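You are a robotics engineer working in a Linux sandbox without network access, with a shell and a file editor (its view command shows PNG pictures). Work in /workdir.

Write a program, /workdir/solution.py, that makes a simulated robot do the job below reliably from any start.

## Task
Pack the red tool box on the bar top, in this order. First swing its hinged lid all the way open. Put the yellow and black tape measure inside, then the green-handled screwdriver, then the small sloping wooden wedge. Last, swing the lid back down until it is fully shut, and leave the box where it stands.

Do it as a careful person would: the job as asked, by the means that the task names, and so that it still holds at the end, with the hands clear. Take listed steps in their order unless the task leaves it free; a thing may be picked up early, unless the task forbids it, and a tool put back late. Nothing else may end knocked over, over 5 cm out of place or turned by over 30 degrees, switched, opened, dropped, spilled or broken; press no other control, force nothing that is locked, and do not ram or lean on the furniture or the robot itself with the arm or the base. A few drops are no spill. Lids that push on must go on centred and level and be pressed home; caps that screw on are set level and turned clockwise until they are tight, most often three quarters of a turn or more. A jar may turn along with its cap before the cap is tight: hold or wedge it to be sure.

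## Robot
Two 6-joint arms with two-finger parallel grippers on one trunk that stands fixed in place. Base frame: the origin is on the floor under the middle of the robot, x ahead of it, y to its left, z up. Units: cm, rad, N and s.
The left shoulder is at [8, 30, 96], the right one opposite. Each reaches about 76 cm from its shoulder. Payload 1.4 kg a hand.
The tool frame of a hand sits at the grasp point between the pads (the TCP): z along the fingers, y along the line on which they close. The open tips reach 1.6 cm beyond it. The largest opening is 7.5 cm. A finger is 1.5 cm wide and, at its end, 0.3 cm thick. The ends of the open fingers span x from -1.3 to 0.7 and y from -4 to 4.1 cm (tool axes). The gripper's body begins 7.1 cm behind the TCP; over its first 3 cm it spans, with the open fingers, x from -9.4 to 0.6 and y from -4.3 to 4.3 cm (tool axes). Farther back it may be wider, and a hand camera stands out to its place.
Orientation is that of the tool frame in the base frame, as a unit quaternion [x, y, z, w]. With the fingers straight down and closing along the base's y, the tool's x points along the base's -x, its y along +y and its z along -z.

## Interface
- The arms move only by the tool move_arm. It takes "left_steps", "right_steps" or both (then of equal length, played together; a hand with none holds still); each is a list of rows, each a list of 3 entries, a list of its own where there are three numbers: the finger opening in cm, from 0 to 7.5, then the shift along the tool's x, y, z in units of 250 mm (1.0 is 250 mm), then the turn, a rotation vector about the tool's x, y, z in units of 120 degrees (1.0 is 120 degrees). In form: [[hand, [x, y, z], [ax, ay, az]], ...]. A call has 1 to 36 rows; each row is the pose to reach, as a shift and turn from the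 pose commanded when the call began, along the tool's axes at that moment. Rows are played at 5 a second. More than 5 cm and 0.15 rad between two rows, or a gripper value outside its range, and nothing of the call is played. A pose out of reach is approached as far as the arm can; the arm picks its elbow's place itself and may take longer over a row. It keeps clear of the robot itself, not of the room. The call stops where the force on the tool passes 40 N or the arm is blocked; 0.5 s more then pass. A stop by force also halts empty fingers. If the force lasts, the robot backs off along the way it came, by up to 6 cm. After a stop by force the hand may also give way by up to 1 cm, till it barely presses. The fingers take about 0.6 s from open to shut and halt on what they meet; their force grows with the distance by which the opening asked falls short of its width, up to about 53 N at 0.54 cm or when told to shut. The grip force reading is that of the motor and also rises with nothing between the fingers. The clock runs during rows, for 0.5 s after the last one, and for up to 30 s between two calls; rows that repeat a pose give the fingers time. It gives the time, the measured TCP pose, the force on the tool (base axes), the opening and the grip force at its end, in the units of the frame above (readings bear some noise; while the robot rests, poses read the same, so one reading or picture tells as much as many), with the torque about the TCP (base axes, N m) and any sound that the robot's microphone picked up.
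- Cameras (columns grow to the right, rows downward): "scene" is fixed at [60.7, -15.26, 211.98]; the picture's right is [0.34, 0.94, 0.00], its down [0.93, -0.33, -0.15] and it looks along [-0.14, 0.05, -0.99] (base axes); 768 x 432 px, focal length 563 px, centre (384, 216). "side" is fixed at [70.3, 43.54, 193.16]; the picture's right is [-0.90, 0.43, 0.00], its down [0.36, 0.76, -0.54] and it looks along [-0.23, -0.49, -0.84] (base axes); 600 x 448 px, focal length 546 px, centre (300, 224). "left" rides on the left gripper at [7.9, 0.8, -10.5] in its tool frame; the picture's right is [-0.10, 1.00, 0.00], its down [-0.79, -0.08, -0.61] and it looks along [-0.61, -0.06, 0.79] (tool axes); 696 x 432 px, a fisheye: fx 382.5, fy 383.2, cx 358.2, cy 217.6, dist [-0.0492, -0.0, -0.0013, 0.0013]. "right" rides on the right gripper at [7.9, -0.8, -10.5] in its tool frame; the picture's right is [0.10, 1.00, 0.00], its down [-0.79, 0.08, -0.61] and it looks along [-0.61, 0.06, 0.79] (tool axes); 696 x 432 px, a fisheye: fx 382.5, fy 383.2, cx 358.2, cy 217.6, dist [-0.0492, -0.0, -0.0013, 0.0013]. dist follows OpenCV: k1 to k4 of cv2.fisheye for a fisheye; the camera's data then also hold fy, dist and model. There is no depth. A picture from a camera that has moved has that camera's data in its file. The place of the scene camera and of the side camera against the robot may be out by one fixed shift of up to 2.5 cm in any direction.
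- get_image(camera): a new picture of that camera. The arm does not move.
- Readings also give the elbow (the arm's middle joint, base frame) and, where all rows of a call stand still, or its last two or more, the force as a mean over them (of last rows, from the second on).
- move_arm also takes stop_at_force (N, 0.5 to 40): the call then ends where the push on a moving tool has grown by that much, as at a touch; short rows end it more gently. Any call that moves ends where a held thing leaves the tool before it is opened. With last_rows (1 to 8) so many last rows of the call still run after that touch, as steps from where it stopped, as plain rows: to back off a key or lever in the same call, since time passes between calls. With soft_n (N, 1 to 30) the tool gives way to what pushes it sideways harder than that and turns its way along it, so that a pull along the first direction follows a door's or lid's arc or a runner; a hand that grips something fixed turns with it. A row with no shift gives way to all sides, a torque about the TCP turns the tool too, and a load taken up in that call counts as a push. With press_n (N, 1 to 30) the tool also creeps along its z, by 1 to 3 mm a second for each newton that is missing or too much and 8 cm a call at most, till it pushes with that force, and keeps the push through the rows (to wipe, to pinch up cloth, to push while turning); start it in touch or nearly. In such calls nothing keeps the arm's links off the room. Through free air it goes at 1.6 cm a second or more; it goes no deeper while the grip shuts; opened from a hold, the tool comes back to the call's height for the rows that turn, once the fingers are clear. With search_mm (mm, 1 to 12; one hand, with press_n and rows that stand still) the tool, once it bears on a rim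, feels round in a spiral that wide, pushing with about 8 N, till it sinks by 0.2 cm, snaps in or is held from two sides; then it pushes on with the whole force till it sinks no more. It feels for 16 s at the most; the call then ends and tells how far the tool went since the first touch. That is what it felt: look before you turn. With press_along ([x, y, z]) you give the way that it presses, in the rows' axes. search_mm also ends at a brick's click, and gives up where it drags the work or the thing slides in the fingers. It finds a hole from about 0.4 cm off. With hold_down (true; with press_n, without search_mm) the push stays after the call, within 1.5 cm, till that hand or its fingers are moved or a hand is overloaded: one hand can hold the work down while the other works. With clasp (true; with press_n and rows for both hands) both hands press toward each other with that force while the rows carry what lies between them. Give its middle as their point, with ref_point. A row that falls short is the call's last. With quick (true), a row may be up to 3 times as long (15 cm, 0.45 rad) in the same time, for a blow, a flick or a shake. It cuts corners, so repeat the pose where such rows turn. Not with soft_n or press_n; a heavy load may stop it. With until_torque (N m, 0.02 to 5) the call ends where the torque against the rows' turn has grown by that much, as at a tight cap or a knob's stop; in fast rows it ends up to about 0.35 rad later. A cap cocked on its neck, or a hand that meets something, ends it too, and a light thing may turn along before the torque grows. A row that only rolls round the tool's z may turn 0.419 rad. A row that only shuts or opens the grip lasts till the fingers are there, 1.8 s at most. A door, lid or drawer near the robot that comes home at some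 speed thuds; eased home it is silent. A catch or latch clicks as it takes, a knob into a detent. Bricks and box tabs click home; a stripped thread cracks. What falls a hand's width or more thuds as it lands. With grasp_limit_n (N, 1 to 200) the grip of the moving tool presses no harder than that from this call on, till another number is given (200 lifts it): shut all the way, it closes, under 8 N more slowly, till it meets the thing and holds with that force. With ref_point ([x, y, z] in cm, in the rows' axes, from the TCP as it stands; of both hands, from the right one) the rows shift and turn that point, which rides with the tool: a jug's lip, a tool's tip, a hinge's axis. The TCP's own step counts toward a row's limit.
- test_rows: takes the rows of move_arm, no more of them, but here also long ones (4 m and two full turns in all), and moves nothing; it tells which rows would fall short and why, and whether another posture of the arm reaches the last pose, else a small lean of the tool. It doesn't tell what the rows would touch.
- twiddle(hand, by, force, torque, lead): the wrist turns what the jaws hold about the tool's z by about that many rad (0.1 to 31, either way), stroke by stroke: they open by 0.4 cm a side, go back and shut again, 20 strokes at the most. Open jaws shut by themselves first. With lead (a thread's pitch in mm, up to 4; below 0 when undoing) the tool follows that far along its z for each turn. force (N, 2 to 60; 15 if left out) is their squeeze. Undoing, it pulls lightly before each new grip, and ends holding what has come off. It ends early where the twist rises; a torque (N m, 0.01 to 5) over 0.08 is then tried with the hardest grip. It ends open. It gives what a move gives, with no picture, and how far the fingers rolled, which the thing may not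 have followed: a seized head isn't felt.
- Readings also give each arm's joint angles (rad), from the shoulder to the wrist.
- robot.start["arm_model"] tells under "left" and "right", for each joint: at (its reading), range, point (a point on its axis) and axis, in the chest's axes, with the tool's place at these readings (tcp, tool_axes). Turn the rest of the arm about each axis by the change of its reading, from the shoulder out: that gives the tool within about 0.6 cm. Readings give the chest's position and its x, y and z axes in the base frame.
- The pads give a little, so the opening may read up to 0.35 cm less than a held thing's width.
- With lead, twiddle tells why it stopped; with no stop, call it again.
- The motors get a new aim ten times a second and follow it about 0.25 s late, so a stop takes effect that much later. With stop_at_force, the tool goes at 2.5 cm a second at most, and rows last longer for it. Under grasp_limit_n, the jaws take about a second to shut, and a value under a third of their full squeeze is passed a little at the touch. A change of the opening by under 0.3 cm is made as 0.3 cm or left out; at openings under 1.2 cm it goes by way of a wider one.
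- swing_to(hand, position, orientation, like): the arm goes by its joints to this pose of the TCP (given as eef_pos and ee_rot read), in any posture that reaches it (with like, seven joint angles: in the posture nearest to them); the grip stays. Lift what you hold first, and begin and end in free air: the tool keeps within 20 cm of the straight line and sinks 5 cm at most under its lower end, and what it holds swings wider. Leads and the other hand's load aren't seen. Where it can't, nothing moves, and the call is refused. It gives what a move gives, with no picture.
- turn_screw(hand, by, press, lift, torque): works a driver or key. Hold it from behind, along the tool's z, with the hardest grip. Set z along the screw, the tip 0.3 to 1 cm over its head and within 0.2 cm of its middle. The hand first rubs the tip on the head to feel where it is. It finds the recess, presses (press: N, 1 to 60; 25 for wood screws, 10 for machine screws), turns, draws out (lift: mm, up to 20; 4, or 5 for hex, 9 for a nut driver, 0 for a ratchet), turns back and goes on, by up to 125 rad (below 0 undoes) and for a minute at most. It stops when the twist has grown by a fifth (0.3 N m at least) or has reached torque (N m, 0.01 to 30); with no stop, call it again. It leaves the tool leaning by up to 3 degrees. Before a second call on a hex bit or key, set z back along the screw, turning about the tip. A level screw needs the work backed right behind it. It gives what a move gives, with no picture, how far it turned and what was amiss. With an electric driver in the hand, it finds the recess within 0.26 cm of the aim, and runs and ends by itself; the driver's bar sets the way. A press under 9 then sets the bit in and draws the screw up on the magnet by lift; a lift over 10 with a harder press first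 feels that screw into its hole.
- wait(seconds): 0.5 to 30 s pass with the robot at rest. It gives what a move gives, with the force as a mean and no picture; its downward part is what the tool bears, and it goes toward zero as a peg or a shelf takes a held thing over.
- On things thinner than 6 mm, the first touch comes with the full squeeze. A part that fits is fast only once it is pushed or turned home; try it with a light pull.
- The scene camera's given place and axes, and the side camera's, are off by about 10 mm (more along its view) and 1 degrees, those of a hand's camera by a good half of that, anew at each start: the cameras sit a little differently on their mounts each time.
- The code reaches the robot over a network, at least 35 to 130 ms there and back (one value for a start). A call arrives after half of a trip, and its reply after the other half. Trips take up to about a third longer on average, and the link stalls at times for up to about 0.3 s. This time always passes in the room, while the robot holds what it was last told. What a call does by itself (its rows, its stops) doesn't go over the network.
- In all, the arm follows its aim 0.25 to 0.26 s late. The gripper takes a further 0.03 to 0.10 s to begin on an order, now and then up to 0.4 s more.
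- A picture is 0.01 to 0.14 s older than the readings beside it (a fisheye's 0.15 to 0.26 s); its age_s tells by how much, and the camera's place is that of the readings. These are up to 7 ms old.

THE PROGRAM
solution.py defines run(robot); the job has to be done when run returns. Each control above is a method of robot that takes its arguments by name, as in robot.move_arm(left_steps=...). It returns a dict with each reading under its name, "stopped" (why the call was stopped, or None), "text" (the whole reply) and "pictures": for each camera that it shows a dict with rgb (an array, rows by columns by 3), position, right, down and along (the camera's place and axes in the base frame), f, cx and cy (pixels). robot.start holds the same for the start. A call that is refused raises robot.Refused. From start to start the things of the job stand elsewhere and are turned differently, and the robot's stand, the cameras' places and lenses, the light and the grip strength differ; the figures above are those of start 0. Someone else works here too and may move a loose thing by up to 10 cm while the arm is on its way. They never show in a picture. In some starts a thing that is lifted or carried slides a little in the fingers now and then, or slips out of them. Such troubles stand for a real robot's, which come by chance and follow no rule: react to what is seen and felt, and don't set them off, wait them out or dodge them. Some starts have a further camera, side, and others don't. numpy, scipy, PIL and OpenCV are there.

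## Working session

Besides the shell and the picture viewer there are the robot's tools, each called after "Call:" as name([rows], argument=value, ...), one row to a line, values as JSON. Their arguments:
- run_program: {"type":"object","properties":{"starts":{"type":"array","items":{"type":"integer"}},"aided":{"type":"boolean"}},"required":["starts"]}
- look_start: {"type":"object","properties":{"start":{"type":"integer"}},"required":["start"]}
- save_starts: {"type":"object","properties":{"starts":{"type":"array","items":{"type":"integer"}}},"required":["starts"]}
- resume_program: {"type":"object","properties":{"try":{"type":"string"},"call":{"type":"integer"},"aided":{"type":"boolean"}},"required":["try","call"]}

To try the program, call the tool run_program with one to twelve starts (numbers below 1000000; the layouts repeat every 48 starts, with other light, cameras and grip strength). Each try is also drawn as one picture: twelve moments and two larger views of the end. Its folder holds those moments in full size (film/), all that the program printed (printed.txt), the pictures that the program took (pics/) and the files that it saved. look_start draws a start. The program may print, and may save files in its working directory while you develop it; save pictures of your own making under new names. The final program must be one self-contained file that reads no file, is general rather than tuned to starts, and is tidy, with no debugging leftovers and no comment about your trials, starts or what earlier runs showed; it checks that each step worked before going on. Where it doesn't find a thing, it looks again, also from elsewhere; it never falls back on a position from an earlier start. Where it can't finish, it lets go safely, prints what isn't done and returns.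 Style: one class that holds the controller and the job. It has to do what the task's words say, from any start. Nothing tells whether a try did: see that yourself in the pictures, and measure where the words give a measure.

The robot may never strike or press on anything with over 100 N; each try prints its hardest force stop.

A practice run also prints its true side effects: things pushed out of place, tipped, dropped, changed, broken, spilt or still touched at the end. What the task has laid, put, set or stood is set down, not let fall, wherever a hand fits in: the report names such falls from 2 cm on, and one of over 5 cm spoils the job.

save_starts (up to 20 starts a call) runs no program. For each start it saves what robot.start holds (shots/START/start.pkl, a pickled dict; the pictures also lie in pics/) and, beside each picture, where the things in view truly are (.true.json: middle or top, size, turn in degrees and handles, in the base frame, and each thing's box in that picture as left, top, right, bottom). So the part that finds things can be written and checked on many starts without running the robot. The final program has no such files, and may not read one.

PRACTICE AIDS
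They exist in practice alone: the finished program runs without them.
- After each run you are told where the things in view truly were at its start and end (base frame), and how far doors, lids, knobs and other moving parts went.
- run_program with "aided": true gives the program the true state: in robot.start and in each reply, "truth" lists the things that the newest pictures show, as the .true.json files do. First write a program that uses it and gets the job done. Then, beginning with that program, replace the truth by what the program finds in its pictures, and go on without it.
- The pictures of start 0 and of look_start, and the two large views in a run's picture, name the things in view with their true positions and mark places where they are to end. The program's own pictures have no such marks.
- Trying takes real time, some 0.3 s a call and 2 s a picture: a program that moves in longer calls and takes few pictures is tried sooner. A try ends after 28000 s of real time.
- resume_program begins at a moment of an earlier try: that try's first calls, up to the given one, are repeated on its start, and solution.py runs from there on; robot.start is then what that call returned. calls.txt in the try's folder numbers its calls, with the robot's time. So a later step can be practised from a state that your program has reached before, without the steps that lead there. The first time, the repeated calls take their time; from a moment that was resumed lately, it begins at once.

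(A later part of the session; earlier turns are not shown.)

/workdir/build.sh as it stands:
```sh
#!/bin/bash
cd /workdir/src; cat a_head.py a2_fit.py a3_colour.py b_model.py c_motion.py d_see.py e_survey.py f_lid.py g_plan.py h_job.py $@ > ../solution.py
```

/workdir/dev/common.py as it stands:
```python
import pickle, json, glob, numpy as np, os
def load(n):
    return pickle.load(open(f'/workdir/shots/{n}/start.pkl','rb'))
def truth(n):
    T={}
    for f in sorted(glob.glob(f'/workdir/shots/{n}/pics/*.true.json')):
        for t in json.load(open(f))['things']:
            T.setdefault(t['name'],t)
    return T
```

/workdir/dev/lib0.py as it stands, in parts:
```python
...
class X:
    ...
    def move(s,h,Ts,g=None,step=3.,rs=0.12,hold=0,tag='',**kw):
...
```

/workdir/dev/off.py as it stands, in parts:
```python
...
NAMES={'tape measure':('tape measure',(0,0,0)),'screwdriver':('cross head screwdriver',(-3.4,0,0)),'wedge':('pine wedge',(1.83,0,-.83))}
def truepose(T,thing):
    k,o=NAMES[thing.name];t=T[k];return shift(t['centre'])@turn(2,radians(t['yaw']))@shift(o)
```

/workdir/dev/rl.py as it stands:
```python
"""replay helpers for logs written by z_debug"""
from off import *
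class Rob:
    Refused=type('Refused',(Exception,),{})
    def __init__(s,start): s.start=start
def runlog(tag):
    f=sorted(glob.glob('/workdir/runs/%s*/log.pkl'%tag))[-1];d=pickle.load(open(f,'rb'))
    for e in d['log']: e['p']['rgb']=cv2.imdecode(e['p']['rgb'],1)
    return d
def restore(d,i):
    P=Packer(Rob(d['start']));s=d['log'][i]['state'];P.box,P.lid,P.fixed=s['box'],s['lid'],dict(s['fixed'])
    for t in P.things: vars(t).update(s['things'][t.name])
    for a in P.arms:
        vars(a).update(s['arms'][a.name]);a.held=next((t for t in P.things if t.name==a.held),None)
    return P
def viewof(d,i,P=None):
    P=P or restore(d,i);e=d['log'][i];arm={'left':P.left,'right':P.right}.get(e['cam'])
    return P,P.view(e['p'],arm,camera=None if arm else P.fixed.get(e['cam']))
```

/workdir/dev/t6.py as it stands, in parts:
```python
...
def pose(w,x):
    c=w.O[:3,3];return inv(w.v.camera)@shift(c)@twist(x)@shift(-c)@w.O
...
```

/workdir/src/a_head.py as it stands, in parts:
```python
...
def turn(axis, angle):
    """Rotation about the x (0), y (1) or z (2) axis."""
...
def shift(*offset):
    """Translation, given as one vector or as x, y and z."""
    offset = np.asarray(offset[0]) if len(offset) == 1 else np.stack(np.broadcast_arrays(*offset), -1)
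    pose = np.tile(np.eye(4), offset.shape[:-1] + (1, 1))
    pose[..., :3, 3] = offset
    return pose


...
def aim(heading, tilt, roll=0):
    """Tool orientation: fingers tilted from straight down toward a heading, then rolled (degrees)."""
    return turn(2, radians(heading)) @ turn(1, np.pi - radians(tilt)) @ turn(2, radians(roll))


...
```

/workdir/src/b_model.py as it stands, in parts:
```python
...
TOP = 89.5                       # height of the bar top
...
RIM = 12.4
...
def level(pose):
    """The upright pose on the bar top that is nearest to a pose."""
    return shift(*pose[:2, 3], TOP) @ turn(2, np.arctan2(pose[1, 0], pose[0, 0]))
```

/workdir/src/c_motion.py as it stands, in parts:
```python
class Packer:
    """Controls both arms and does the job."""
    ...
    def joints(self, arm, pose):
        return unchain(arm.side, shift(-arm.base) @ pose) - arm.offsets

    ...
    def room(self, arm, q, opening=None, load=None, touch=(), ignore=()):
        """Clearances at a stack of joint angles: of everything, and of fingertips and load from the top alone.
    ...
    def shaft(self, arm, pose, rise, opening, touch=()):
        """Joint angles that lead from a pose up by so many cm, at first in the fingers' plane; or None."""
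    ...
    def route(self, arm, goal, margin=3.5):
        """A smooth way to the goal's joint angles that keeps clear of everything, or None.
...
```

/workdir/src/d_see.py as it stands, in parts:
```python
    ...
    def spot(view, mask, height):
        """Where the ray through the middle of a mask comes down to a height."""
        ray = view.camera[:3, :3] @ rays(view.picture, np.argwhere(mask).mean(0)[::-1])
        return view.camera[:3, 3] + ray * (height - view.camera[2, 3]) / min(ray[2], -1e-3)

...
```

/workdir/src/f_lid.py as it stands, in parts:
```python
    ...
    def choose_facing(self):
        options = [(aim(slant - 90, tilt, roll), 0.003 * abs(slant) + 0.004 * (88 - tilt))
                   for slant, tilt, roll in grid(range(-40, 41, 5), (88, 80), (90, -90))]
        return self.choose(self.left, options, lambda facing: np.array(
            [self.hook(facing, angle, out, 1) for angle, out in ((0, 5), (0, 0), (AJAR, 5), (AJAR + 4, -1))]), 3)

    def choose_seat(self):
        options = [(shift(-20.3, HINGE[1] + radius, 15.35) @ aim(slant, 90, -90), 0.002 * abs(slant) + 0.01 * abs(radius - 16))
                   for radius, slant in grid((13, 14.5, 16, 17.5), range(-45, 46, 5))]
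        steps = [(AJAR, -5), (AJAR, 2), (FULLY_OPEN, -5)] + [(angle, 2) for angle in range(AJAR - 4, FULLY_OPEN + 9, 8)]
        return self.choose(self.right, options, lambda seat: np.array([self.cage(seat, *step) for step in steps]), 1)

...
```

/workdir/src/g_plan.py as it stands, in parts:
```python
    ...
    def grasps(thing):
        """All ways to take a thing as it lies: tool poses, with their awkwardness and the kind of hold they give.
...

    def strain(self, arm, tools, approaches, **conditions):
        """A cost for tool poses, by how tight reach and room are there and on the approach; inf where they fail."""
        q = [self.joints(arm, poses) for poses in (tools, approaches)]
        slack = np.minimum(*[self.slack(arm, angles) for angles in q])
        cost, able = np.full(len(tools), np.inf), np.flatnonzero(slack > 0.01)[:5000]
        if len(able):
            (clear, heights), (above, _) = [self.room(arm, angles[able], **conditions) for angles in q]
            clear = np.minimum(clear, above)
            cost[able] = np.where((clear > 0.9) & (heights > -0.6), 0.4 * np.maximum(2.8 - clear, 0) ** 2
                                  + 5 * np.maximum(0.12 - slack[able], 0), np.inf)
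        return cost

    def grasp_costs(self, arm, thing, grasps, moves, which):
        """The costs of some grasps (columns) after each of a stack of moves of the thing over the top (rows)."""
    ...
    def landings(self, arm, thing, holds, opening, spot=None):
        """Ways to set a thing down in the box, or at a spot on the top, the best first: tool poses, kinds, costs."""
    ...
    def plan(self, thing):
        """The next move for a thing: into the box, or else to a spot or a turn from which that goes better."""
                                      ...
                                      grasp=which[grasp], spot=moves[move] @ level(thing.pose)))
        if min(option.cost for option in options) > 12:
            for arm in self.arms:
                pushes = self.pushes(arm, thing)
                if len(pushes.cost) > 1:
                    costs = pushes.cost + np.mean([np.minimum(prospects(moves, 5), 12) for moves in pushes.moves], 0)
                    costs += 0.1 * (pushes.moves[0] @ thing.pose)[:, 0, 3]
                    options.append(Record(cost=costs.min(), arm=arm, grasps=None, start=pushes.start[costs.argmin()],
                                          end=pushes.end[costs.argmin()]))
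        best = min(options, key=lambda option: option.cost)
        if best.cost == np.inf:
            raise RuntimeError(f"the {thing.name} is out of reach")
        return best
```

```bash
cd /workdir; grep -v '^\[[ 0-9.]*\] *\. ' runs/017_start0/trace.txt | cut -c1-230 | head -120
```

```text
[  0    0.0] > survey()
[  1    0.8]   = restart(left) -> None  
[  2    1.9]   = slide(left, <[ 30.72  29.9  103.07] z[ 0.  0. -1.]>, 3) -> True  
[  3    2.7]   = restart(right) -> None  
[  4    3.7]   = slide(right, <[ 23.73 -46.39 103.41] z[ 0.   -0.01 -1.  ]>, 3) -> True  
[  5    6.7]   = travel(left, [-0.34 -0.42  1.7   1.38  0.99 -0.81]) -> True  
[  6    6.7]   picture 0 left
[  7    9.9]   = travel(right, [-0.34 -0.42  1.7   1.38  0.99 -0.81]) -> True  
[  8    9.9]   picture 1 right
[  9    9.9]   picture 2 scene
[ 10    9.9]   picture 3 side
[ 10    9.9]   = find_box(list) -> True  
[ 10    9.9]   = calibrate() -> [1, 1] box [53.9  -6.83 89.5 ] 29.7 lid 0.0 | true [53.0, -6.3, 95.6] -150.0 lid -0.0 
[ 11   14.6]   = travel(left, [-0.24 -0.26  1.54  1.46  1.45 -0.16]) -> True miss [-0.07  0.06 -0.18  0.   -0.01  0.  ] w 7.50 
[ 12   14.6]   picture 4 left
[ 12   14.6]   = sight(view, tape measure) -> True <[38.44 29.09 91.8 ] z[0. 0. 1.]> yaw 142 | err [ 0.94 -0.31  0.1 ] 1 deg 
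[ 12   14.6]   = sight(view, screwdriver) -> False  
[ 12   14.6]   = sight(view, wedge) -> True <[40.62 10.38 91.17] z[0. 0. 1.]> yaw 30 | err [ 0.64 -0.53 -0.  ] 0 deg 
[ 13   18.4]   = travel(right, [-0.24 -0.26  1.54  1.43  1.48 -0.24]) -> True miss [-0.02  0.02 -0.23 -0.   -0.01  0.  ] w 7.50 
[ 14   18.4]   picture 5 right
[ 14   18.4]   = sight(view, tape measure) -> False <[38.44 29.09 91.8 ] z[0. 0. 1.]> yaw 142 | err [ 0.94 -0.31  0.1 ] 1 deg 
[ 14   18.4]   = sight(view, screwdriver) -> True <[ 54.46 -46.26  91.27] z[-0.  0.  1.]> yaw -35 | err [ 0.78 -1.06  0.47] 1 deg 
[ 14   18.4]   = sight(view, wedge) -> False <[40.62 10.38 91.17] z[0. 0. 1.]> yaw 30 | err [ 0.64 -0.53 -0.  ] 0 deg 
[ 15   22.7]   = travel(left, [ 1.19 -0.23  1.45  1.39  2.12  0.49], 5) -> True miss [ 0.07  0.24 -0.4  -0.   -0.   -0.  ] w 7.50 
[ 16   22.7]   picture 6 left
[ 17   26.3]   = travel(left, [ 0.51 -0.82  2.21  0.76  1.53 -0.92], 5) -> True miss [0.07 0.05 0.18 0.01 0.   0.  ] w 7.50 
[ 18   26.3]   picture 7 left
[ 19   30.3]   = travel(left, [-0.24 -0.26  1.54  1.46  1.45 -0.16]) -> True miss [-0.15  0.02 -0.18 -0.   -0.01  0.  ] w 7.50 
[ 20   34.5]   = travel(right, [ 1.01 -0.6   1.99  0.92  2.08  1.62], 5) -> True miss [ 0.23 -0.21  0.27  0.01  0.   -0.  ] w 7.50 
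[ 21   34.5]   picture 8 right
[ 22   40.1]   = travel(right, [ 0.32 -1.2   2.29  0.97  1.61 -1.08], 5) -> True miss [ 0.1   0.07  0.05 -0.    0.   -0.  ] w 7.50 
[ 23   40.1]   picture 9 right
[ 24   43.9]   = travel(right, [-0.24 -0.26  1.54  1.43  1.48 -0.24]) -> True miss [-0.01  0.01 -0.43  0.   -0.01  0.  ] w 7.50 
[ 24   43.9]   = calibrate() -> [4, 4] box [54.65 -6.63 89.5 ] 29.5 lid 0.0 | true [53.0, -6.3, 95.6] -150.0 lid -0.0 (2s cpu)
[ 25   49.1]   = travel(left, [ 0.48 -0.16  1.29  1.39  1.42 -0.22], 5) -> True miss [-0.19 -0.06 -0.35 -0.01 -0.   -0.  ] w 7.50 
[ 26   49.1]   picture 10 left
[ 27   53.8]   = travel(left, [0.74 0.21 0.9  1.4  1.57 1.91], 5) -> True miss [-0.02 -0.04 -0.04 -0.   -0.   -0.  ] w 7.50 
[ 28   53.8]   picture 11 left
[ 29   57.4]   = travel(left, [ 0.99 -0.57  2.29  0.4   1.88  1.86], 5) -> True miss [ 0.    0.18  0.11 -0.   -0.    0.  ] w 7.50 
[ 30   57.4]   picture 12 left
[ 31   61.8]   = travel(left, [-0.25 -0.25  1.54  1.48  1.43 -0.2 ]) -> True miss [-0.    0.04 -0.25  0.   -0.    0.01] w 7.50 
[ 32   65.1]   = travel(right, [ 0.45 -0.66  1.56  1.41  1.45  1.06], 5) -> True miss [-0.3   0.    0.48  0.01 -0.01  0.  ] w 7.50 
[ 33   65.1]   picture 13 right
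[ 34   70.0]   = travel(right, [ 1.1  -0.86  2.04  1.16  2.34 -0.58], 5) -> True miss [-0.08  0.14  0.08 -0.    0.01 -0.01] w 7.50 
[ 35   70.0]   picture 14 right
[ 36   73.0]   = travel(right, [ 0.3  -0.36  1.29  1.4   1.6  -1.54], 5) -> True miss [ 0.03 -0.18 -0.33  0.01  0.   -0.  ] w 7.50 
[ 37   73.0]   picture 15 right
[ 38   77.4]   = travel(right, [-0.24 -0.29  1.56  1.43  1.49 -0.23]) -> True miss [-0.12 -0.04 -0.32  0.01 -0.01 -0.  ] w 7.50 
[ 38   77.4]   = calibrate() -> [6, 7] box [54.52 -6.62 89.5 ] 29.7 lid 0.0 | true [53.0, -6.3, 95.6] -150.0 lid -0.0 (3s cpu)
[ 38   77.4]   = calibrate() -> [6, 7] box [54.52 -6.62 89.5 ] 29.7 lid 0.0 | true [53.0, -6.3, 95.6] -150.0 lid -0.0 (3s cpu)
[ 38   77.4] < survey -> None  (13s cpu)
[ 38   77.4] > open_lid()
[ 38   77.4]   = choose_seat() -> <[-20.3    5.4   15.35] z[ 0.98 -0.17  0.  ]>  
[ 39   87.5]   = travel(right, [ 1.14 -0.85  2.72 -0.23  2.38 -1.24]) -> True miss [ 0.08 -0.08 -0.06  0.   -0.    0.  ] w 7.50 
[ 39   87.5]   = choose_facing() -> <[0. 0. 0.] z[ 0.   -1.   -0.03]>  
[ 39   87.5]   > lift_lip(<[0. 0. 0.] z[ 0.   -1.   -0.03]>, 16, 0.00)
[ 40   92.8]     = travel(left, [ 0.32  0.08  2.46 -0.85  0.82 -1.58]) -> True miss [ 0.05 -0.06 -0.17  0.    0.    0.  ] w 7.50 
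[ 41   92.8]     picture 16 left
[ 41   92.8]     = follow_box(view) -> True box [54.3  -6.18 89.46] 29.4 lid -0.0 | true [53.0, -6.3, 95.6] -150.0 lid -0.0 
[ 42   94.9]     = slide(left, <[ 47.2    5.74 104.58] z[ 0.49 -0.87 -0.03]>, 1.00) -> True miss [ 0.07  0.4   0.02 -0.01 -0.    0.01] w 7.50 
[ 47   99.0]     = settle(left, 0.15) -> False miss [-0.13  0.34 -0.05 -0.01  0.    0.  ] w 7.50 
[ 48  100.6]     = slide(left, <[ 47.79   4.69 104.59] z[ 0.49 -0.87 -0.03]>, 1.00) -> True miss [-0.19  0.19  0.01 -0.    0.   -0.  ] w 7.50 
[ 49  101.5]     = settle(left, 0.15) -> True miss [-0.01  0.1  -0.15 -0.   -0.01 -0.  ] w 7.50 
[ 50  103.2]     = slide(left, <[ 48.08   4.17 104.59] z[ 0.49 -0.87 -0.03]>, 1.00) -> True miss [ 0.06  0.22 -0.04 -0.01 -0.01  0.  ] w 7.50 
[ 50  103.2]     = settle(left, 0.50) -> True miss [ 0.06  0.22 -0.04 -0.01 -0.01  0.  ] w 7.50 
[ 51  107.2]     = swing_hook(<[0. 0. 0.] z[ 0.   -1.   -0.03]>, 0, 16) -> True box [54.3  -6.18 89.46] 29.4 lid 16.0 | true [53.2, -6.5, 95.7] -150.0 lid 20.5 
[ 51  107.2]   < lift_lip -> True  
[ 51  107.2]   > enter_cage(<[-20.3    5.4   15.35] z[ 0.98 -0.17  0.  ]>)
[ 52  107.2]     picture 17 right
[ 52  107.2]     = follow_box(view, [np.float64(16.0), 1]) -> True box [54.68 -6.63 89.59] 28.7 lid 20.9 | true [53.2, -6.5, 95.7] -150.0 lid 20.5 
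[ 53  109.1]     = slide(right, <[ 31.58 -15.08 110.66] z[ 0.94  0.33 -0.06]>) -> True miss [-0.07 -0.38 -0.17  0.01 -0.    0.01] w 7.50 
[ 54  109.9]     = settle(right, 0.25) -> True miss [ 0.12  0.13  0.07 -0.    0.01 -0.01] w 7.50 
[ 55  109.9]     picture 18 right
[ 55  109.9]     = follow_box(view, [np.float64(20.900177852116673), 1]) -> True box [54.53 -6.83 89.81] 29.2 lid 20.6 | true [53.2, -6.5, 95.7] -150.0 lid 20.6 
[ 56  111.2]     = slide(right, <[ 31.48 -15.38 110.82] z[ 0.94  0.34 -0.06]>) -> True miss [ 0.04  0.38  0.08 -0.01  0.   -0.01] w 7.50 
[ 57  112.0]     = settle(right, 0.25) -> True miss [ 0.19 -0.17 -0.06  0.    0.01  0.01] w 7.50 
[ 58  114.5]     = slide(right, <[ 37.11 -13.34 110.46] z[ 0.94  0.34 -0.06]>, 1.20) -> True miss [-0.1  -0.43 -0.09  0.01 -0.    0.  ] w 7.50 
[ 60  117.5]     = grip(right, 6.50) -> None miss [-0.04 -0.35 -0.14  0.01 -0.    0.01] w 6.50 
[ 60  117.5]   < enter_cage -> True  
[ 61  119.7]   = swing_cage(<[-20.3    5.4   15.35] z[ 0.98 -0.17  0.  ]>, 20.61, 25.61) -> True box [54.53 -6.83 89.81] 29.2 lid 25.6 | true [53.2, -6.5, 95.7] -150.0 lid 26.9 
[ 61  119.7]   > leave_lip(<[0. 0. 0.] z[ 0.   -1.   -0.03]>)
[ 62  122.0]     = slide(left, <[ 49.64   1.37 113.88] z[ 0.49 -0.87 -0.04]>, 1.20, [0. 0. 0.]) -> True miss [ 0.08  0.11 -0.17 -0.01 -0.01 -0.01] w 7.50 
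[ 63  124.2]     = slide(left, <[ 47.2    5.74 113.93] z[ 0.49 -0.87 -0.04]>, 1.20, [0. 0. 0.]) -> True miss [-0.04 -0.47 -0.21  0.   -0.01 -0.01] w 7.50 
[ 64  129.4]     = travel(left, [-0.25 -0.25  1.54  1.48  1.43 -0.19]) -> True miss [ 0.03  0.08  0.29  0.01  0.   -0.  ] w 7.50 
[ 64  129.4]   < leave_lip -> None  
[ 65  135.0]   = swing_cage(<[-20.3    5.4   15.35] z[ 0.98 -0.17  0.  ]>, 25.61, 106) -> True box [54.53 -6.83 89.81] 29.2 lid 106.0 | true [53.2, -6.5, 95.7] -150.0 lid 105.0 
[ 65  135.0]   > leave_cage(<[-20.3    5.4   15.35] z[ 0.98 -0.17  0.  ]>)
[ 67  138.0]     = grip(right, 7.50) -> None miss [ 0.08 -0.25  0.01  0.01  0.    0.  ] w 7.50 
[ 68  138.0]     picture 19 right
[ 68  138.0]     = follow_box(view) -> True box [54.66 -6.81 89.25] 29.2 lid 104.1 | true [53.2, -6.5, 95.7] -150.0 lid 105.0 
[ 69  139.9]     = slide(right, <[ 47.15 -30.83 116.13] z[ 0.84  0.52 -0.17]>, 1.20) -> True miss [ 0.14 -0.1   0.06 -0.    0.    0.  ] w 7.50 
[ 70  142.6]     = slide(right, <[ 41.28 -34.45 117.32] z[ 0.84  0.52 -0.17]>, 1.20) -> True miss [ 0.11 -0.23  0.04  0.    0.01  0.01] w 7.50 
[ 71  146.0]     = travel(right, [-0.24 -0.28  1.55  1.43  1.49 -0.23]) -> True miss [-0.04 -0.06 -0.11  0.   -0.    0.  ] w 7.50 
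[ 71  146.0]   < leave_cage -> None  
[ 71  146.0]   > check_box()
[ 71  146.0]     > inspect(left, arr(18, 3), 53.26, 10)
[ 72  148.7]       = travel(left, [-0.03 -0.42  1.6   1.4   0.84 -0.22]) -> True miss [-0.13  0.15  0.21  0.    0.01  0.  ] w 7.50 
[ 73  148.7]       picture 20 left
[ 73  148.7]     < inspect -> view  
[ 73  148.7]     = follow_box(view, [1, 35, 70, 105]) -> True box [54.74 -7.01 89.78] 28.9 lid 105.7 | true [53.2, -6.5, 95.7] -150.0 lid 105.0 
[ 74  151.7]     = travel(left, [-0.25 -0.25  1.54  1.48  1.43 -0.19]) -> True miss [-0.22  0.03 -0.11 -0.   -0.01  0.01] w 7.50 
[ 74  151.7]   < check_box -> None box [54.74 -7.01 89.78] 28.9 lid 105.7 | true [53.2, -6.5, 95.7] -150.0 lid 105.0 
[ 74  151.7] < open_lid -> None  
[ 74  151.7] > clear()
[ 74  151.7] < clear -> None  
[ 74  151.7] > pack(tape measure)
[ 74  151.7]   > locate(tape measure)
[ 75  151.7]     picture 21 left
[ 75  151.7]     = sight(view, tape measure) -> True <[39.03 29.46 92.02] z[-0.  0.  1.]> yaw 142 | err [1.53 0.06 0.32] 1 deg 
[ 75  151.7]   < locate -> None <[39.03 29.46 92.02] z[-0.  0.  1.]> yaw 142 | err [1.53 0.06 0.32] 1 deg 
[ 75  151.7]   > plan(tape measure)
[ 75  151.7] Traceback (most recent call last):
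  File "solution.py", line 1505, in run
    P.run()
    ~~~~~^^
  File "solution.py", line 1369, in run
    steps[0][1]()
    ~~~~~~~~~~~^^
  File "solution.py", line 1365, in <lambda>
    steps += [(f"put in the {thing.name}", lambda thing=thing: self.pack(thing)) for thing in self.things]
```

View /workdir/runs/017_start0/film.png

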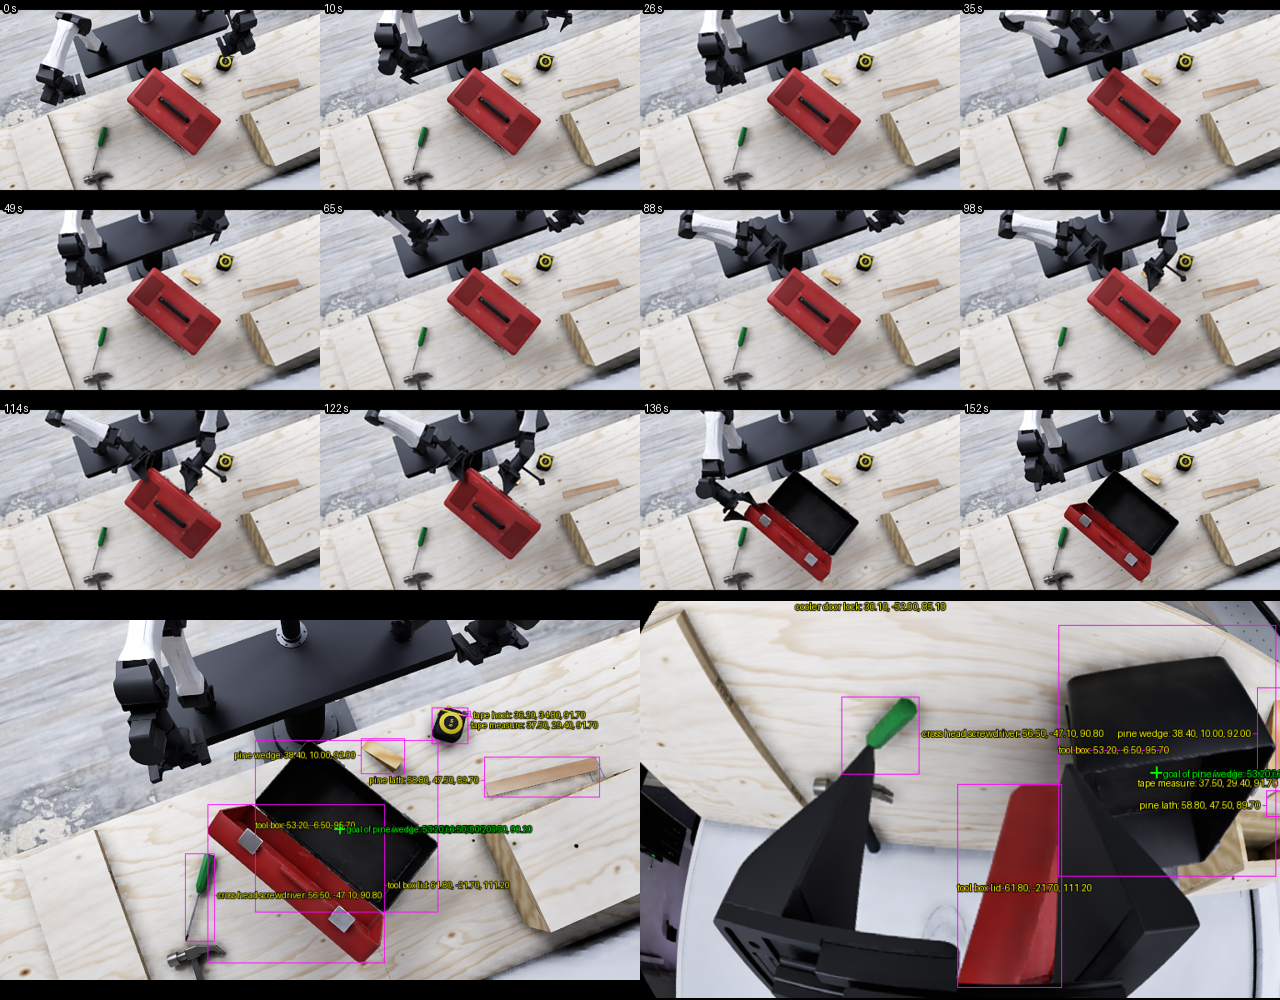

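```bash
cd /workdir; python - <<'EOF'
p='src/g_plan.py';s=open(p).read()
s=s.replace('def strain(self, arm, tools, approaches, **conditions):','def strain(self, arm, tools, approaches, load=None, **conditions):')
s=s.replace('''            (clear, heights), (above, _) = [self.room(arm, angles[able], **conditions) for angles in q]
''','''            load = load and (load[0], load[1][able])
            (clear, heights), (above, _) = [self.room(arm, angles[able], load=load, **conditions) for angles in q]
''')
open(p,'w').write(s)
EOF
cd dev; cat > t12.py <<'EOF'
from rl import *
from common import load,truth
def setup(n):
    P=Packer(Rob(load(n)));T=truth(n);tb=T['tool box']
    P.box=shift(*tb['centre'][:2],TOP)@turn(2,radians(tb['yaw']+180))
    for t in P.things: t.pose=truepose(T,t) if NAMES[t.name][0] in T else None
    for a in P.arms: a.q=a.goal=P.joints(a, shift(29, -35 * a.side, 111) @ aim(0, 27))
    P.bare=lambda thing,moves: np.ones(len(moves),bool)
    return P
if __name__=='__main__':
  for n in eval(sys.argv[1]):
    P=setup(n);s='%2d %s'%(n,P.box[:2,3])
    try: P.choose_seat();P.choose_facing()
    except RuntimeError as e: s+=str(e)
    P.lid=105
    for th in P.things:
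        if th.pose is None: s+=' ?';continue
        s+=' |';t0=time.time()
        for k in range(6):
            try: m=P.plan(th)
            except RuntimeError as e: s+=' FAIL';break
            s+=' %s%s%.1f'%(m.arm.name[0],'P' if m.grasps is None else 'D' if m.spot is None else 'S',m.cost)
            if m.grasps is None: th.pose=m.move@th.pose
            elif m.spot is None:
                h=m.grasps.holds[m.grasps.kind[m.grasp]];th.in_hand=h;m.arm.held=th
                L=P.landings(m.arm,th,h[None],m.grasps.opening);path=None
                for j,tool in enumerate(L.tools[:24:3]):
                    path=P.shaft(m.arm,tool,RIM+2.5,m.grasps.opening)
                    if path is not None: break
                if path is None: s+='(noshaft)'
                else:
                    th.pose=L.tools[3*j]@h;s+='(%d c%.1f t%.0f)'%(j,L.costs[3*j],np.degrees(np.arccos(min(1,th.pose[2,2]))))
                    up=P.shaft(m.arm,m.grasps.tools[m.grasp],5,m.grasps.width)
                    if up is None: s+='(noup)'
                    else:
                        g=m.arm.goal;m.arm.goal=up[-1];r=P.route(m.arm,path[-1],3);m.arm.goal=g
                        if r is None: s+='(noroute)'
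                m.arm.held=None
                break
            else: th.pose=m.spot@inv(level(th.pose))@th.pose
        s+=' %.0fs'%(time.time()-t0)
    print(s,flush=True)
EOF
cd ..; sed -i 's/end=pushes.end\[costs.argmin()\]))/end=pushes.end[costs.argmin()], move=pushes.moves[0][costs.argmin()]))/' src/g_plan.py
cd dev; export OMP_NUM_THREADS=1; (python t12.py 'range(0,48,2)' > o0.txt 2>&1 &  python t12.py 'range(1,48,2)' > o1.txt 2>&1; wait); sort -n o0.txt o1.txt
```

```text
 0 [53.  -6.3] | lD3.7(0 c0.5 t1) 2s | rD9.8(noshaft) 1s | rS3.4 rD1.9(0 c1.5 t2) 4s
 1 [63.   1.8] | lP16.1 lP13.1 lD6.8(0 c1.8 t6) 4s | rP11.4 rP10.7 rP10.5 rP10.5 rP10.4 rP10.4 7s | lP10.5 lP10.6 lP10.9 lP10.6 lP10.9 lP10.5 7s
 2 [53.  -3.1] | lD1.6(0 c0.3 t1) 2s | rP10.2 rD8.6(noshaft) 2s | lP9.5 lS9.7 rD5.9(noshaft) 5s
 3 [ 68.  -10.9] | lP11.0 lP10.8 lP10.8 lP10.8 lP10.7 lS4.9 5s | rD3.2(0 c1.0 t4) 1s | rP11.2 rP11.8 lP12.1 lP11.8 rP12.1 lP12.4 6s
 4 [63.   0.9] | lD4.1(0 c1.3 t3) 1s | rP10.7 rP10.3 rP10.5 rP10.2 lP10.1 rP10.2 6s | lP10.5 lP10.8 rP10.9 lP10.9 lP10.8 lP11.0 7s
 5 [63.  -0.2] | lD9.4(0 c4.5 t23) 1s | rP10.6 rP10.5 rP10.4 rP10.4 rP10.4 rP10.4 5s | lP10.5 lP10.7 lP10.9 lP10.5 lP10.9 lP10.6 7s
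 6 [58.   1.5] | lS3.8 lD1.2(0 c0.5 t0) 2s | rP10.3 rP10.4 rP10.2 rP10.2 rP10.0 rP10.0 7s | rS4.7 rD2.1(0 c1.2 t3) 2s
 7 [58.  -1.1] | lD3.7(0 c0.4 t0) 2s | rP10.2 rP10.1 rP9.9 rP9.9 rP9.8 rP9.9 7s | lS6.7 lP9.4 lS8.8 rS7.0 rS4.9 rD2.3(0 c2.3 t10) 8s
 8 [58.  -2.3] | lD3.7(0 c0.7 t1) 1s | rP11.3 rP11.2 rP11.0 rD7.1(noshaft) 4s | rS4.5 rS7.1 rS4.3 rD3.0(0 c1.4 t4) 4s
 9 [63.  -6.4] | lP10.2 lP10.4 lP10.1 lP10.3 lP10.4 lP10.1 9s | rD1.9(0 c0.2 t0) 2s | rD5.0(0 c3.6 t12) 2s
10 [58.  10.8] | lD0.5(0 c0.0 t0) 2s | rP10.6 rS11.4 rP9.8 rP9.6 rP9.7 rP9.5 8s | lS3.1 lD1.9(0 c1.0 t0) 3s
11 [58.  -7.9] | lS4.1 rD0.9(0 c0.0 t0) 3s | rP10.8 rD9.3(noshaft) 2s | lS8.0 rS4.2 rD2.6(0 c2.4 t9) 4s
12 [58.  -7.9] | lS3.9 rD0.9(0 c0.0 t0) 3s | rP11.1 rP10.6 rP10.6 rP10.1 rS10.9 rD7.6(0 c8.9 t29) 8s | lP10.1 lP10.1 lP10.4 lP10.2 rP10.5 lP10.4 11s
13 [63.   4.1] | lD3.1(0 c0.5 t0) 2s | rP13.4 rP12.0 rP11.3 rP11.1 rP11.0 rP10.6 6s | lP10.4 lP10.7 lP10.9 lP10.6 lP10.9 lP11.0 8s
14 [68.  -9.9] | lP10.5 lP10.5 lP10.6 lP10.5 lP10.5 lP10.5 6s | rD3.0(0 c0.8 t3) 1s | lP11.2 lP11.6 rP12.0 lP12.1 lP11.5 lP11.8 8s
15 [68.  -4.8] | lP12.4 lP12.1 lP11.3 lP11.0 lP10.8 lP10.8 6s | rP13.1 rD8.7(0 c2.6 t29) 2s | lP11.6 lP11.6 lP11.6 lP11.8 lP11.9 lP12.1 8s
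16 [58.   7.3] | lD1.4(0 c0.0 t0) 2s | rP11.0 rP10.3 rP9.8 rP9.7 rS10.7 rP9.8 10s | lS4.3 lD2.2(1 c2.8 t17) 3s
17 [64.6  2. ] | lD9.4(0 c4.8 t24) 2s | rP10.7 rP10.4 rP10.6 rP10.3 rP10.1 rP10.2 8s | lP10.6 lP10.7 lP11.0 lP11.1 lP11.3 lP10.9 7s
18 [53.   2.5] | lD1.6(0 c1.0 t1) 2s | rP10.2 rP10.3 rD10.6(0 c10.0 t32) 6s | lP9.3 lP9.6 lD4.3(noshaft) 9s
19 [58.   0.4] | lD3.4(0 c0.3 t0) 2s | rD6.7(noshaft) 1s | lD4.5(noshaft) 1s
20 [58.  -8.1] | lS3.7 rD1.7(0 c0.3 t1) 3s | rP10.6 rP10.5 rD9.8(0 c9.7 t20) 6s | lP10.0 lP10.3 lP10.3 lP10.0 lP10.4 lP10.1 16s
21 [58.  7.] | lD0.9(0 c0.0 t0) 2s | rP10.1 rP9.7 rP9.5 rP9.4 rP9.4 rP9.3 12s | lD3.5(0 c1.5 t11) 2s
22 [63. -2.] | lP11.4 lP11.4 lP10.7 lP10.4 lD7.8(0 c4.4 t17) 6s | rP10.6 rP10.3 rP10.2 rP10.4 rP10.1 rP10.1 8s | lP10.5 lP10.8 rP10.9 lP10.8 lP10.9 lP10.6 9s
23 [58.  13.3] | lD0.8(0 c0.0 t0) 2s | rP10.7 rP10.6 rP10.4 rP10.5 rP10.3 rP10.3 9s | lS3.8 lD2.1(0 c0.8 t4) 3s
24 [58.   7.4] | lD1.4(0 c0.0 t0) 1s | rP9.7 rP9.5 rP9.5 rP9.5 rP9.6 rP9.4 7s | lS4.4 lD1.8(0 c1.3 t9) 2s
25 [68.  -9.3] | lP11.3 lP11.0 lP10.9 lP10.8 lP10.8 lP11.1 6s | rD2.7(0 c0.9 t28) 2s | lP11.7 rD4.7(1 c4.5 t13) 3s
26 [68.  -8.2] | lP10.9 lP10.7 lP10.9 lP10.9 lP11.1 lP10.9 6s | FAIL 0s | rD5.0(0 c1.2 t3) 1s
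27 [63.  -3.9] | lP19.1 lP16.6 lP13.0 lP12.3 lP13.6 lP14.0 7s | rD0.9(0 c0.1 t1) 1s | lP10.6 rS9.7 rP10.9 rD4.8(2 c4.9 t20) 5s
28 [63.  -2.2] | lD9.6(noshaft) 1s | rD2.2(0 c0.4 t11) 1s | lP10.6 lP10.9 lP11.0 lP10.7 lP11.0 lP10.9 8s
29 [63.  -2.2] | lP12.2 lS11.3 lP10.5 lP10.5 lP10.5 lD11.6(noshaft) 8s | rD1.8(0 c0.6 t4) 1s | lP10.6 lP10.6 lP10.9 lP10.7 lP11.0 lP10.6 10s
30 [58.   5.7] | lD0.9(0 c0.1 t0) 2s | rP11.0 rP10.3 rP9.8 rP9.6 rP9.6 rP9.5 10s | lD4.8(0 c1.4 t12) 2s
31 [53.  -4.4] | lD1.7(0 c0.3 t0) 2s | rS11.2 rD10.0(0 c5.0 t13) 3s | rS4.4 rD2.6(0 c1.9 t5) 5s
32 [58.  14.1] | lD0.4(0 c0.1 t0) 2s | rP17.6 rP19.2 rP19.2 rP19.4 rP19.3 FAIL 5s | lS3.6 lD1.7(0 c0.9 t0) 3s
33 [53.   2.6] | lD0.5(0 c0.0 t0) 3s | rP10.0 rD7.1(noshaft) 4s | lD2.7(0 c1.6 t11) 2s
34 [63.  -1.1] | lS11.6 lD6.1(0 c5.8 t26) 2s | rP11.4 rP11.0 rP11.1 rP10.8 rP10.8 rP10.5 7s | lP10.4 lP10.7 lP10.9 lP11.1 lP10.6 lP10.9 11s
35 [58.  7.] | lD1.5(0 c0.0 t0) 2s | rP10.5 rP10.5 rP10.2 rP10.0 rP10.0 rP9.8 9s | lS5.2 lD2.1(2 c4.5 t22) 3s
36 [58.  10.4] | lD0.9(0 c0.0 t0) 2s | rP10.1 rP10.1 rP10.0 rP9.9 rP10.0 rP9.9 10s | lS3.9 lD2.5(1 c2.0 t15) 4s
37 [59.6  2. ] | lD1.7(0 c0.3 t0) 2s | rP11.6 rP11.4 rP11.3 rS11.4 rP9.8 rP9.7 8s | lP10.1 lP10.3 lP10.5 lP10.4 lP10.4 lS8.5 9s
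38 [ 68.  -11.6] | lP10.0 lP8.0 rD2.6(0 c0.4 t0) 4s | rP11.6 rP11.2 rP10.9 rP10.9 rP11.1 rP10.9 6s | lP11.2 lP11.2 lP11.7 lP11.4 lP11.5 lP11.9 7s
39 [63.  14.2] | lS4.0 lD0.8(0 c0.1 t0) 2s | rP10.9 rP10.8 rP10.6 rP10.5 rP10.4 lP10.4 7s | lS5.5 lP10.0 lD3.4(0 c4.8 t23) 4s
40 [63.  17.8] | lD1.6(0 c0.3 t1) 2s | rP12.6 rP12.2 rP12.2 rP12.2 rP12.4 rP12.0 6s | lS4.2 lS5.4 lD2.8(0 c1.4 t9) 4s
41 [63.  15.2] | lD1.8(0 c0.9 t0) 1s | rP10.6 rP10.6 rP10.5 rP10.1 rP9.9 lP9.8 9s | lP10.4 lP10.5 lP10.9 lP10.8 lP11.0 lP10.5 12s
42 [63.  19.5] | lP18.5 lP18.7 lP18.8 lP18.8 lP14.6 lP10.4 6s | lD3.8(0 c0.0 t1) 1s | lP10.4 lD6.2(noshaft) 3s
43 [58.   5.1] | lD1.6(0 c0.2 t1) 3s | rP10.6 rP10.1 rD7.9(0 c10.0 t31) 6s | lP9.9 lP10.1 lP10.3 lP10.4 lP10.0 lP10.3 16s
44 [58.   8.9] | lD0.9(0 c0.0 t0) 2s | rP11.8 rP11.3 rP11.3 rP11.0 rP10.9 rP10.8 6s | lD1.8(0 c1.7 t10) 2s
45 [68.  -3.6] | lP11.5 lP11.3 lP11.0 lP10.8 lP10.9 lP11.0 8s | rD9.9(0 c1.2 t19) 1s | lP11.2 lP11.4 lP11.1 lP11.5 lP11.7 lP11.3 9s
46 [68.  -9.8] | lP11.5 lP10.8 lP10.8 lP11.0 lP10.6 lP11.0 5s | rD4.1(0 c0.6 t5) 1s | lP11.2 lP11.7 lP11.7 lP12.1 lP12.3 lP12.2 7s
47 [53.  5.] | lD0.5(0 c0.0 t0) 2s | rD2.8(0 c1.1 t1) 1s | rS9.0 rP9.9 rP9.4 rP9.1 rP9.2 rP9.2 12s
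```

```bash
cd /workdir/dev; cat > t13.py <<'EOF'
from t12 import *
for n in eval(sys.argv[1]):
    P=setup(n);P.lid=105
    for th in P.things:
        g=P.grasps(th);print(n,P.box[:2,3],th.name,th.pose[:2,3],'%.0f'%np.degrees(np.arctan2(th.pose[1,0],th.pose[0,0])))
        for arm in P.arms:
            tk=P.grasp_costs(arm,th,g,np.eye(4)[None],np.arange(len(g.tools)))[0];t=np.full(len(g.holds),np.inf);np.minimum.at(t,g.kind,tk)
            L=P.landings(arm,th,g.holds,g.opening);s=np.full(len(g.holds),np.inf);np.minimum.at(s,L.kinds,L.costs)
            f=lambda a:' '.join(''.join('.' if not np.isfinite(x) else str(min(9,int(x))) for x in a[k::2]) for k in (0,1))
            print('   ',arm.name[0],'take',f(t),' stow',f(s),len(L.costs))
        th.pose=None
EOF
OMP_NUM_THREADS=1 python t13.py '[0,1,4,6,10,14,32,41]'
```

```text
0 [53.  -6.3] tape measure [37.5 29.4] 143
    l take ....................... .100000000000..........  stow ...769.78...999998.8115 323385..9.7.....9...... 37
    r take ....................... .......................  stow ......2.121111002000000 000000011222111.7...... 212
0 [53.  -6.3] screwdriver [ 53.68 -45.2 ] -34
    l take ....................... .......................  stow .6.....2.4........21.3. .110312.........5.....9 27
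    r take .............100000013. .......................  stow ........26..11000000010 1000000063............. 302
0 [53.  -6.3] wedge [39.98 10.91] 30
    l take ........21100000000002. ........111000001......  stow .7.54..2..41..4...3..1. 2.2.123..162.366222..4. 34
    r take ................000002. .......................  stow .............1110000001 10000000011.11012...... 282
1 [63.   1.8] tape measure [58.8 28.7] -101
    l take ....................... .......................  stow ...8...........999...2. 3..3............9...... 9
    r take ....................... .......................  stow .............9....56219 .4.4.39.....5.......... 12
1 [63.   1.8] screwdriver [ 52.39 -26.42] -24
    l take ....................... .......................  stow 6......4............21. ...5................... 5
    r take ...........32.....2223. .......................  stow ....................2.. 1.148.................. 12
1 [63.   1.8] wedge [49.98 18.91] 30
    l take ............1000000002. .............1123......  stow .....2.............3.2. ..............6........ 6
    r take .....................2. .......................  stow ....................211 .12.1.43............... 12
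4 [63.   0.9] tape measure [43.9 28.7] 49
    l take ...........00000000001. .................111...  stow ...8...........999...2. 3..3............9...... 10
    r take ....................... .......................  stow ......5.........75.5211 11.2.58.6.............. 26
4 [63.   0.9] screwdriver [ 45.87 -36.25] -18
    l take ....................... .......................  stow ......2................ ....................... 1
    r take ...........00000000003. .......................  stow ..................3111. .118................... 13
4 [63.   0.9] wedge [49.98 18.02] 30
    l take ............1000000002. ............21122......  stow ...........2........3.. .....4................. 3
    r take .....................2. .......................  stow ...................3101 21....5.........4..2... 15
6 [58.   1.5] tape measure [61.8 30.3] 25
    l take .................00.... .......................  stow 7..569478659994998.8101 113385..9..8....93.2... 56
    r take ....................... .......................  stow .....335..4..9823111001 1010213....44...59..... 127
6 [58.   1.5] screwdriver [ 49.59 -31.95] 31
    l take ....................... .......................  stow .8..111........4735210. .1001.5.64.5.1....3.... 38
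    r take ............2000000003. ..............21112....  stow ...............6.210000 10000.................. 74
6 [58.   1.5] wedge [44.98 18.71] 30
    l take ..........210000000002. ...........100122......  stow .....2...32.2..16.61002 21023334...8..3121..3.. 53
    r take ...................102. .......................  stow ...............76411001 210011328..32..2163.... 86
10 [58.  10.8] tape measure [46.6 51.2] 144
    l take ......1000............. .1000000...............  stow ....5..173..49431201000 1000111655.5.2121.7..3. 132
    r take ....................... .......................  stow ...........8....5..5..3 .1..4.86............... 12
10 [58.  10.8] screwdriver [ 51.72 -27.6 ] 146
    l take ....................... .......................  stow 6635110661...4160101001 10001001641121111.1.... 161
    r take ....................... .31100000012...........  stow .................8..211 ..1.................... 9
10 [58.  10.8] wedge [44.98 28.02] 30
    l take ...........10000000002. .......................  stow ...21110100222114100000 100000112105202100112.3 213
    r take ....................... .......................  stow ...................511. ....25.........2....... 10
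14 [68.  -9.9] tape measure [52.  28.7] -176
    l take ....................... .10000000..............  stow ....................... ....................... 0
    r take ....................... .......................  stow ........9.........8911. 311..3................. 17
14 [68.  -9.9] screwdriver [ 57.87 -45.54] 164
    l take ....................... .......................  stow ....................... ....................... 0
    r take ....................... .311000................  stow ...6................112 1.0.................... 15
14 [68.  -9.9] wedge [54.98  7.32] 30
    l take ................100002. ..............112......  stow ....................... ....................... 0
    r take ...................002. .......................  stow .................6.3111 .121...6...6.....2..... 17
32 [58.  14.1] tape measure [46.2 48.4] 56
    l take .............000000001. .......................  stow ....1244008.39521100000 1000011345.52112183.539 164
    r take ....................... .......................  stow .................8..... ........6.............. 2
32 [58.  14.1] screwdriver [ 67.15 -17.31] -10
    l take ....................... .......................  stow ..6.1011011246111000011 1000001130.3.0110.24687 200
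    r take ..................1113. .......................  stow ....................... ....................... 0
32 [58.  14.1] wedge [44.98 31.31] 30
    l take ...........10000000002. .......................  stow ....5111.11251240000001 1000001021.521111011.2. 224
    r take ....................... .......................  stow ...................53.. ...2................... 3
41 [63.  15.2] tape measure [49.4 43.8] -53
    l take ................000001. ..............000001...  stow 6...5.4786895.499911100 101113469..595.81.5...9 83
    r take ....................... .......................  stow ....................... ....................... 0
41 [63.  15.2] screwdriver [ 52.76 -27.45] -134
    l take ....................... .......................  stow 7...41.1.........020001 300021.......201021.... 62
    r take ......10002............ .31100000112...........  stow ....................... ....................... 0
41 [63.  15.2] wedge [49.98 32.41] 30
    l take ............2000000002. .......................  stow 4.54...12........220000 1020133.3...153101232.. 85
    r take ....................... .......................  stow ....................... ....................... 0
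```

```bash
cd /workdir; ./build.sh z_debug.py; cat > tr.sh <<'EOF'
#!/bin/bash
# tr.sh run_start [from-pattern] [lines]
f=$(ls -d /workdir/runs/$1*/trace.txt | tail -1)
grep -v '^\[[ 0-9.]*\] *\. ' $f | sed -n "/${2:-survey}/,\$p" | sed -E 's/ +/ /g; s/np.float64//g; s/\[ /[/g; s/ \]/]/g; s/(travel\([a-z]+), \[[^]]*\]/\1/' | cut -c1-${W:-190} | head -${3:-150}
EOF
chmod +x tr.sh
```

```text
(no output)
```

Call:
run_program(starts=[47,21], aided=true)

```text
start 47: the program ran to its end; ended at 288 s after 153 calls; force stops 0; side effects: none; picture: runs/018_start47/film.png
truly, at the start (base frame, cm): tool box lid middle [52.9, 5.1, 106.2], turned to -0.0 degrees (shut 0.0, open 105.0); tape measure middle [51.7, 34.9, 91.7], turned 23.0 degrees; tool box middle [53.0, 5.0, 95.6], turned -150.0 degrees; cross head screwdriver middle [49.8, -39.2, 90.8], turned -115.0 degrees; pine wedge middle [38.4, 21.3, 92.0], turned 30.0 degrees; cooler door lock middle [30.1, -27.0, 85.1], turned to 0.0 degrees (shut 90.0, open 0.0); tape measure lock middle [55.5, 37.8, 91.7], slid to 0.0 (shut 0.0, open 1.3); tape hook middle [57.0, 33.3, 91.7], slid to -0.0 (shut 0.0, open 60.0); dishwasher start button middle [30.0, 63.0, 81.9], slid to -0.0 (shut 0.0, open 0.2); plywood offcut middle [62.5, -63.8, 90.4], turned -87.0 degrees
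truly, at the end (base frame, cm): tool box lid middle [62.1, -10.9, 111.2], turned to 105.0 degrees (shut 0.0, open 105.0); tape measure middle [51.7, 34.9, 91.7], turned 23.0 degrees; tool box middle [53.6, 4.4, 95.6], turned -151.0 degrees; cross head screwdriver middle [49.8, -39.2, 90.8], turned -115.0 degrees; pine wedge middle [38.4, 21.3, 92.0], turned 30.0 degrees; cooler door lock middle [30.1, -27.0, 85.1], turned to 0.0 degrees (shut 90.0, open 0.0); tape measure lock middle [55.5, 37.8, 91.7], slid to 0.0 (shut 0.0, open 1.3); tape hook middle [57.0, 33.3, 91.7], slid to -0.0 (shut 0.0, open 60.0)
truly, parts that move: tool box lid turns from 0 (shut) to 105 (open) degrees: -0 at the start, -0 to 105 on the way, 105 at the end; cooler door lock turns from 90 (shut) to 0 (open) degrees: 0 at the start, 0 to 0 on the way, 0 at the end; tape measure lock slides from 0 (shut) to 13 (open) mm: 0 at the start, 0 to 0 on the way, 0 at the end; tape hook slides from 0 (shut) to 600 (open) mm: -0 at the start, -0 to -0 on the way, -0 at the end; dishwasher start button slides from 0 (shut) to 2 (open) mm: -0 at the start, -0 to -0 on the way, -0 at the end; cooler top wine rack slides from 0 (shut) to 300 (open) mm: 0 at the start, 0 to 0 on the way, 0 at the end; cancel button slides from 0 (shut) to 2 (open) mm: -0 at the start, -0 to -0 on the way, -0 at the end
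Not done, as the tape measure couldn't be brought into the box: put in the tape measure, put in the screwdriver, put in the wedge, shut the lid
calls 153 clock 288 cpu 52

start 21: the program ran to its end; ended at 283 s after 150 calls; force stops 0; side effects: none; picture: runs/018_start21/film.png
truly, at the start (base frame, cm): tool box lid middle [57.9, 7.1, 106.2], turned to -0.0 degrees (shut 0.0, open 105.0); tape measure middle [49.0, 37.9, 91.7], turned -15.0 degrees; tool box middle [58.0, 7.0, 95.6], turned -150.0 degrees; cross head screwdriver middle [42.4, -23.9, 90.8], turned 134.0 degrees; pine wedge middle [43.4, 23.3, 92.0], turned 30.0 degrees; dishwasher start button middle [35.0, 53.0, 81.9], slid to -0.0 (shut 0.0, open 0.2); tape measure lock middle [53.8, 37.9, 91.7], slid to 0.0 (shut 0.0, open 1.3); cancel button middle [35.0, 62.5, 81.5], slid to -0.0 (shut 0.0, open 0.2); rinse program button middle [35.0, 67.4, 81.5], slid to -0.0 (shut 0.0, open 0.2); cooler can door middle [37.2, -36.4, 49.4], turned to 0.0 degrees (shut 0.0, open 100.0); cooler top wine rack middle [64.4, -7.2, 71.0], slid to 0.0 (shut 0.0, open 30.0)
truly, at the end (base frame, cm): tool box lid middle [66.9, -8.5, 111.2], turned to 105.0 degrees (shut 0.0, open 105.0); tape measure middle [49.0, 37.9, 91.7], turned -15.0 degrees; tool box middle [58.3, 6.7, 95.7], turned -150.0 degrees; cross head screwdriver middle [42.4, -23.9, 90.8], turned 134.0 degrees; pine wedge middle [43.4, 23.3, 92.0], turned 30.0 degrees; cooler door lock middle [35.1, -37.0, 85.1], turned to 0.0 degrees (shut 90.0, open 0.0); tape measure lock middle [53.8, 37.9, 91.7], slid to 0.0 (shut 0.0, open 1.3)
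truly, parts that move: tool box lid turns from 0 (shut) to 105 (open) degrees: -0 at the start, -0 to 105 on the way, 105 at the end; dishwasher start button slides from 0 (shut) to 2 (open) mm: -0 at the start, -0 to -0 on the way, -0 at the end; tape measure lock slides from 0 (shut) to 13 (open) mm: 0 at the start, 0 to 0 on the way, 0 at the end; cancel button slides from 0 (shut) to 2 (open) mm: -0 at the start, -0 to -0 on the way, -0 at the end; rinse program button slides from 0 (shut) to 2 (open) mm: -0 at the start, -0 to -0 on the way, -0 at the end; cooler can door turns from 0 (shut) to 100 (open) degrees: 0 at the start, 0 to 0 on the way, 0 at the end; cooler top wine rack slides from 0 (shut) to 300 (open) mm: 0 at the start, 0 to 0 on the way, 0 at the end; cooler door lock turns from 90 (shut) to 0 (open) degrees: 0 at the start, 0 to 0 on the way, 0 at the end
Not done, as the tape measure couldn't be brought into the box: put in the tape measure, put in the screwdriver, put in the wedge, shut the lid
calls 150 clock 282 cpu 52
```

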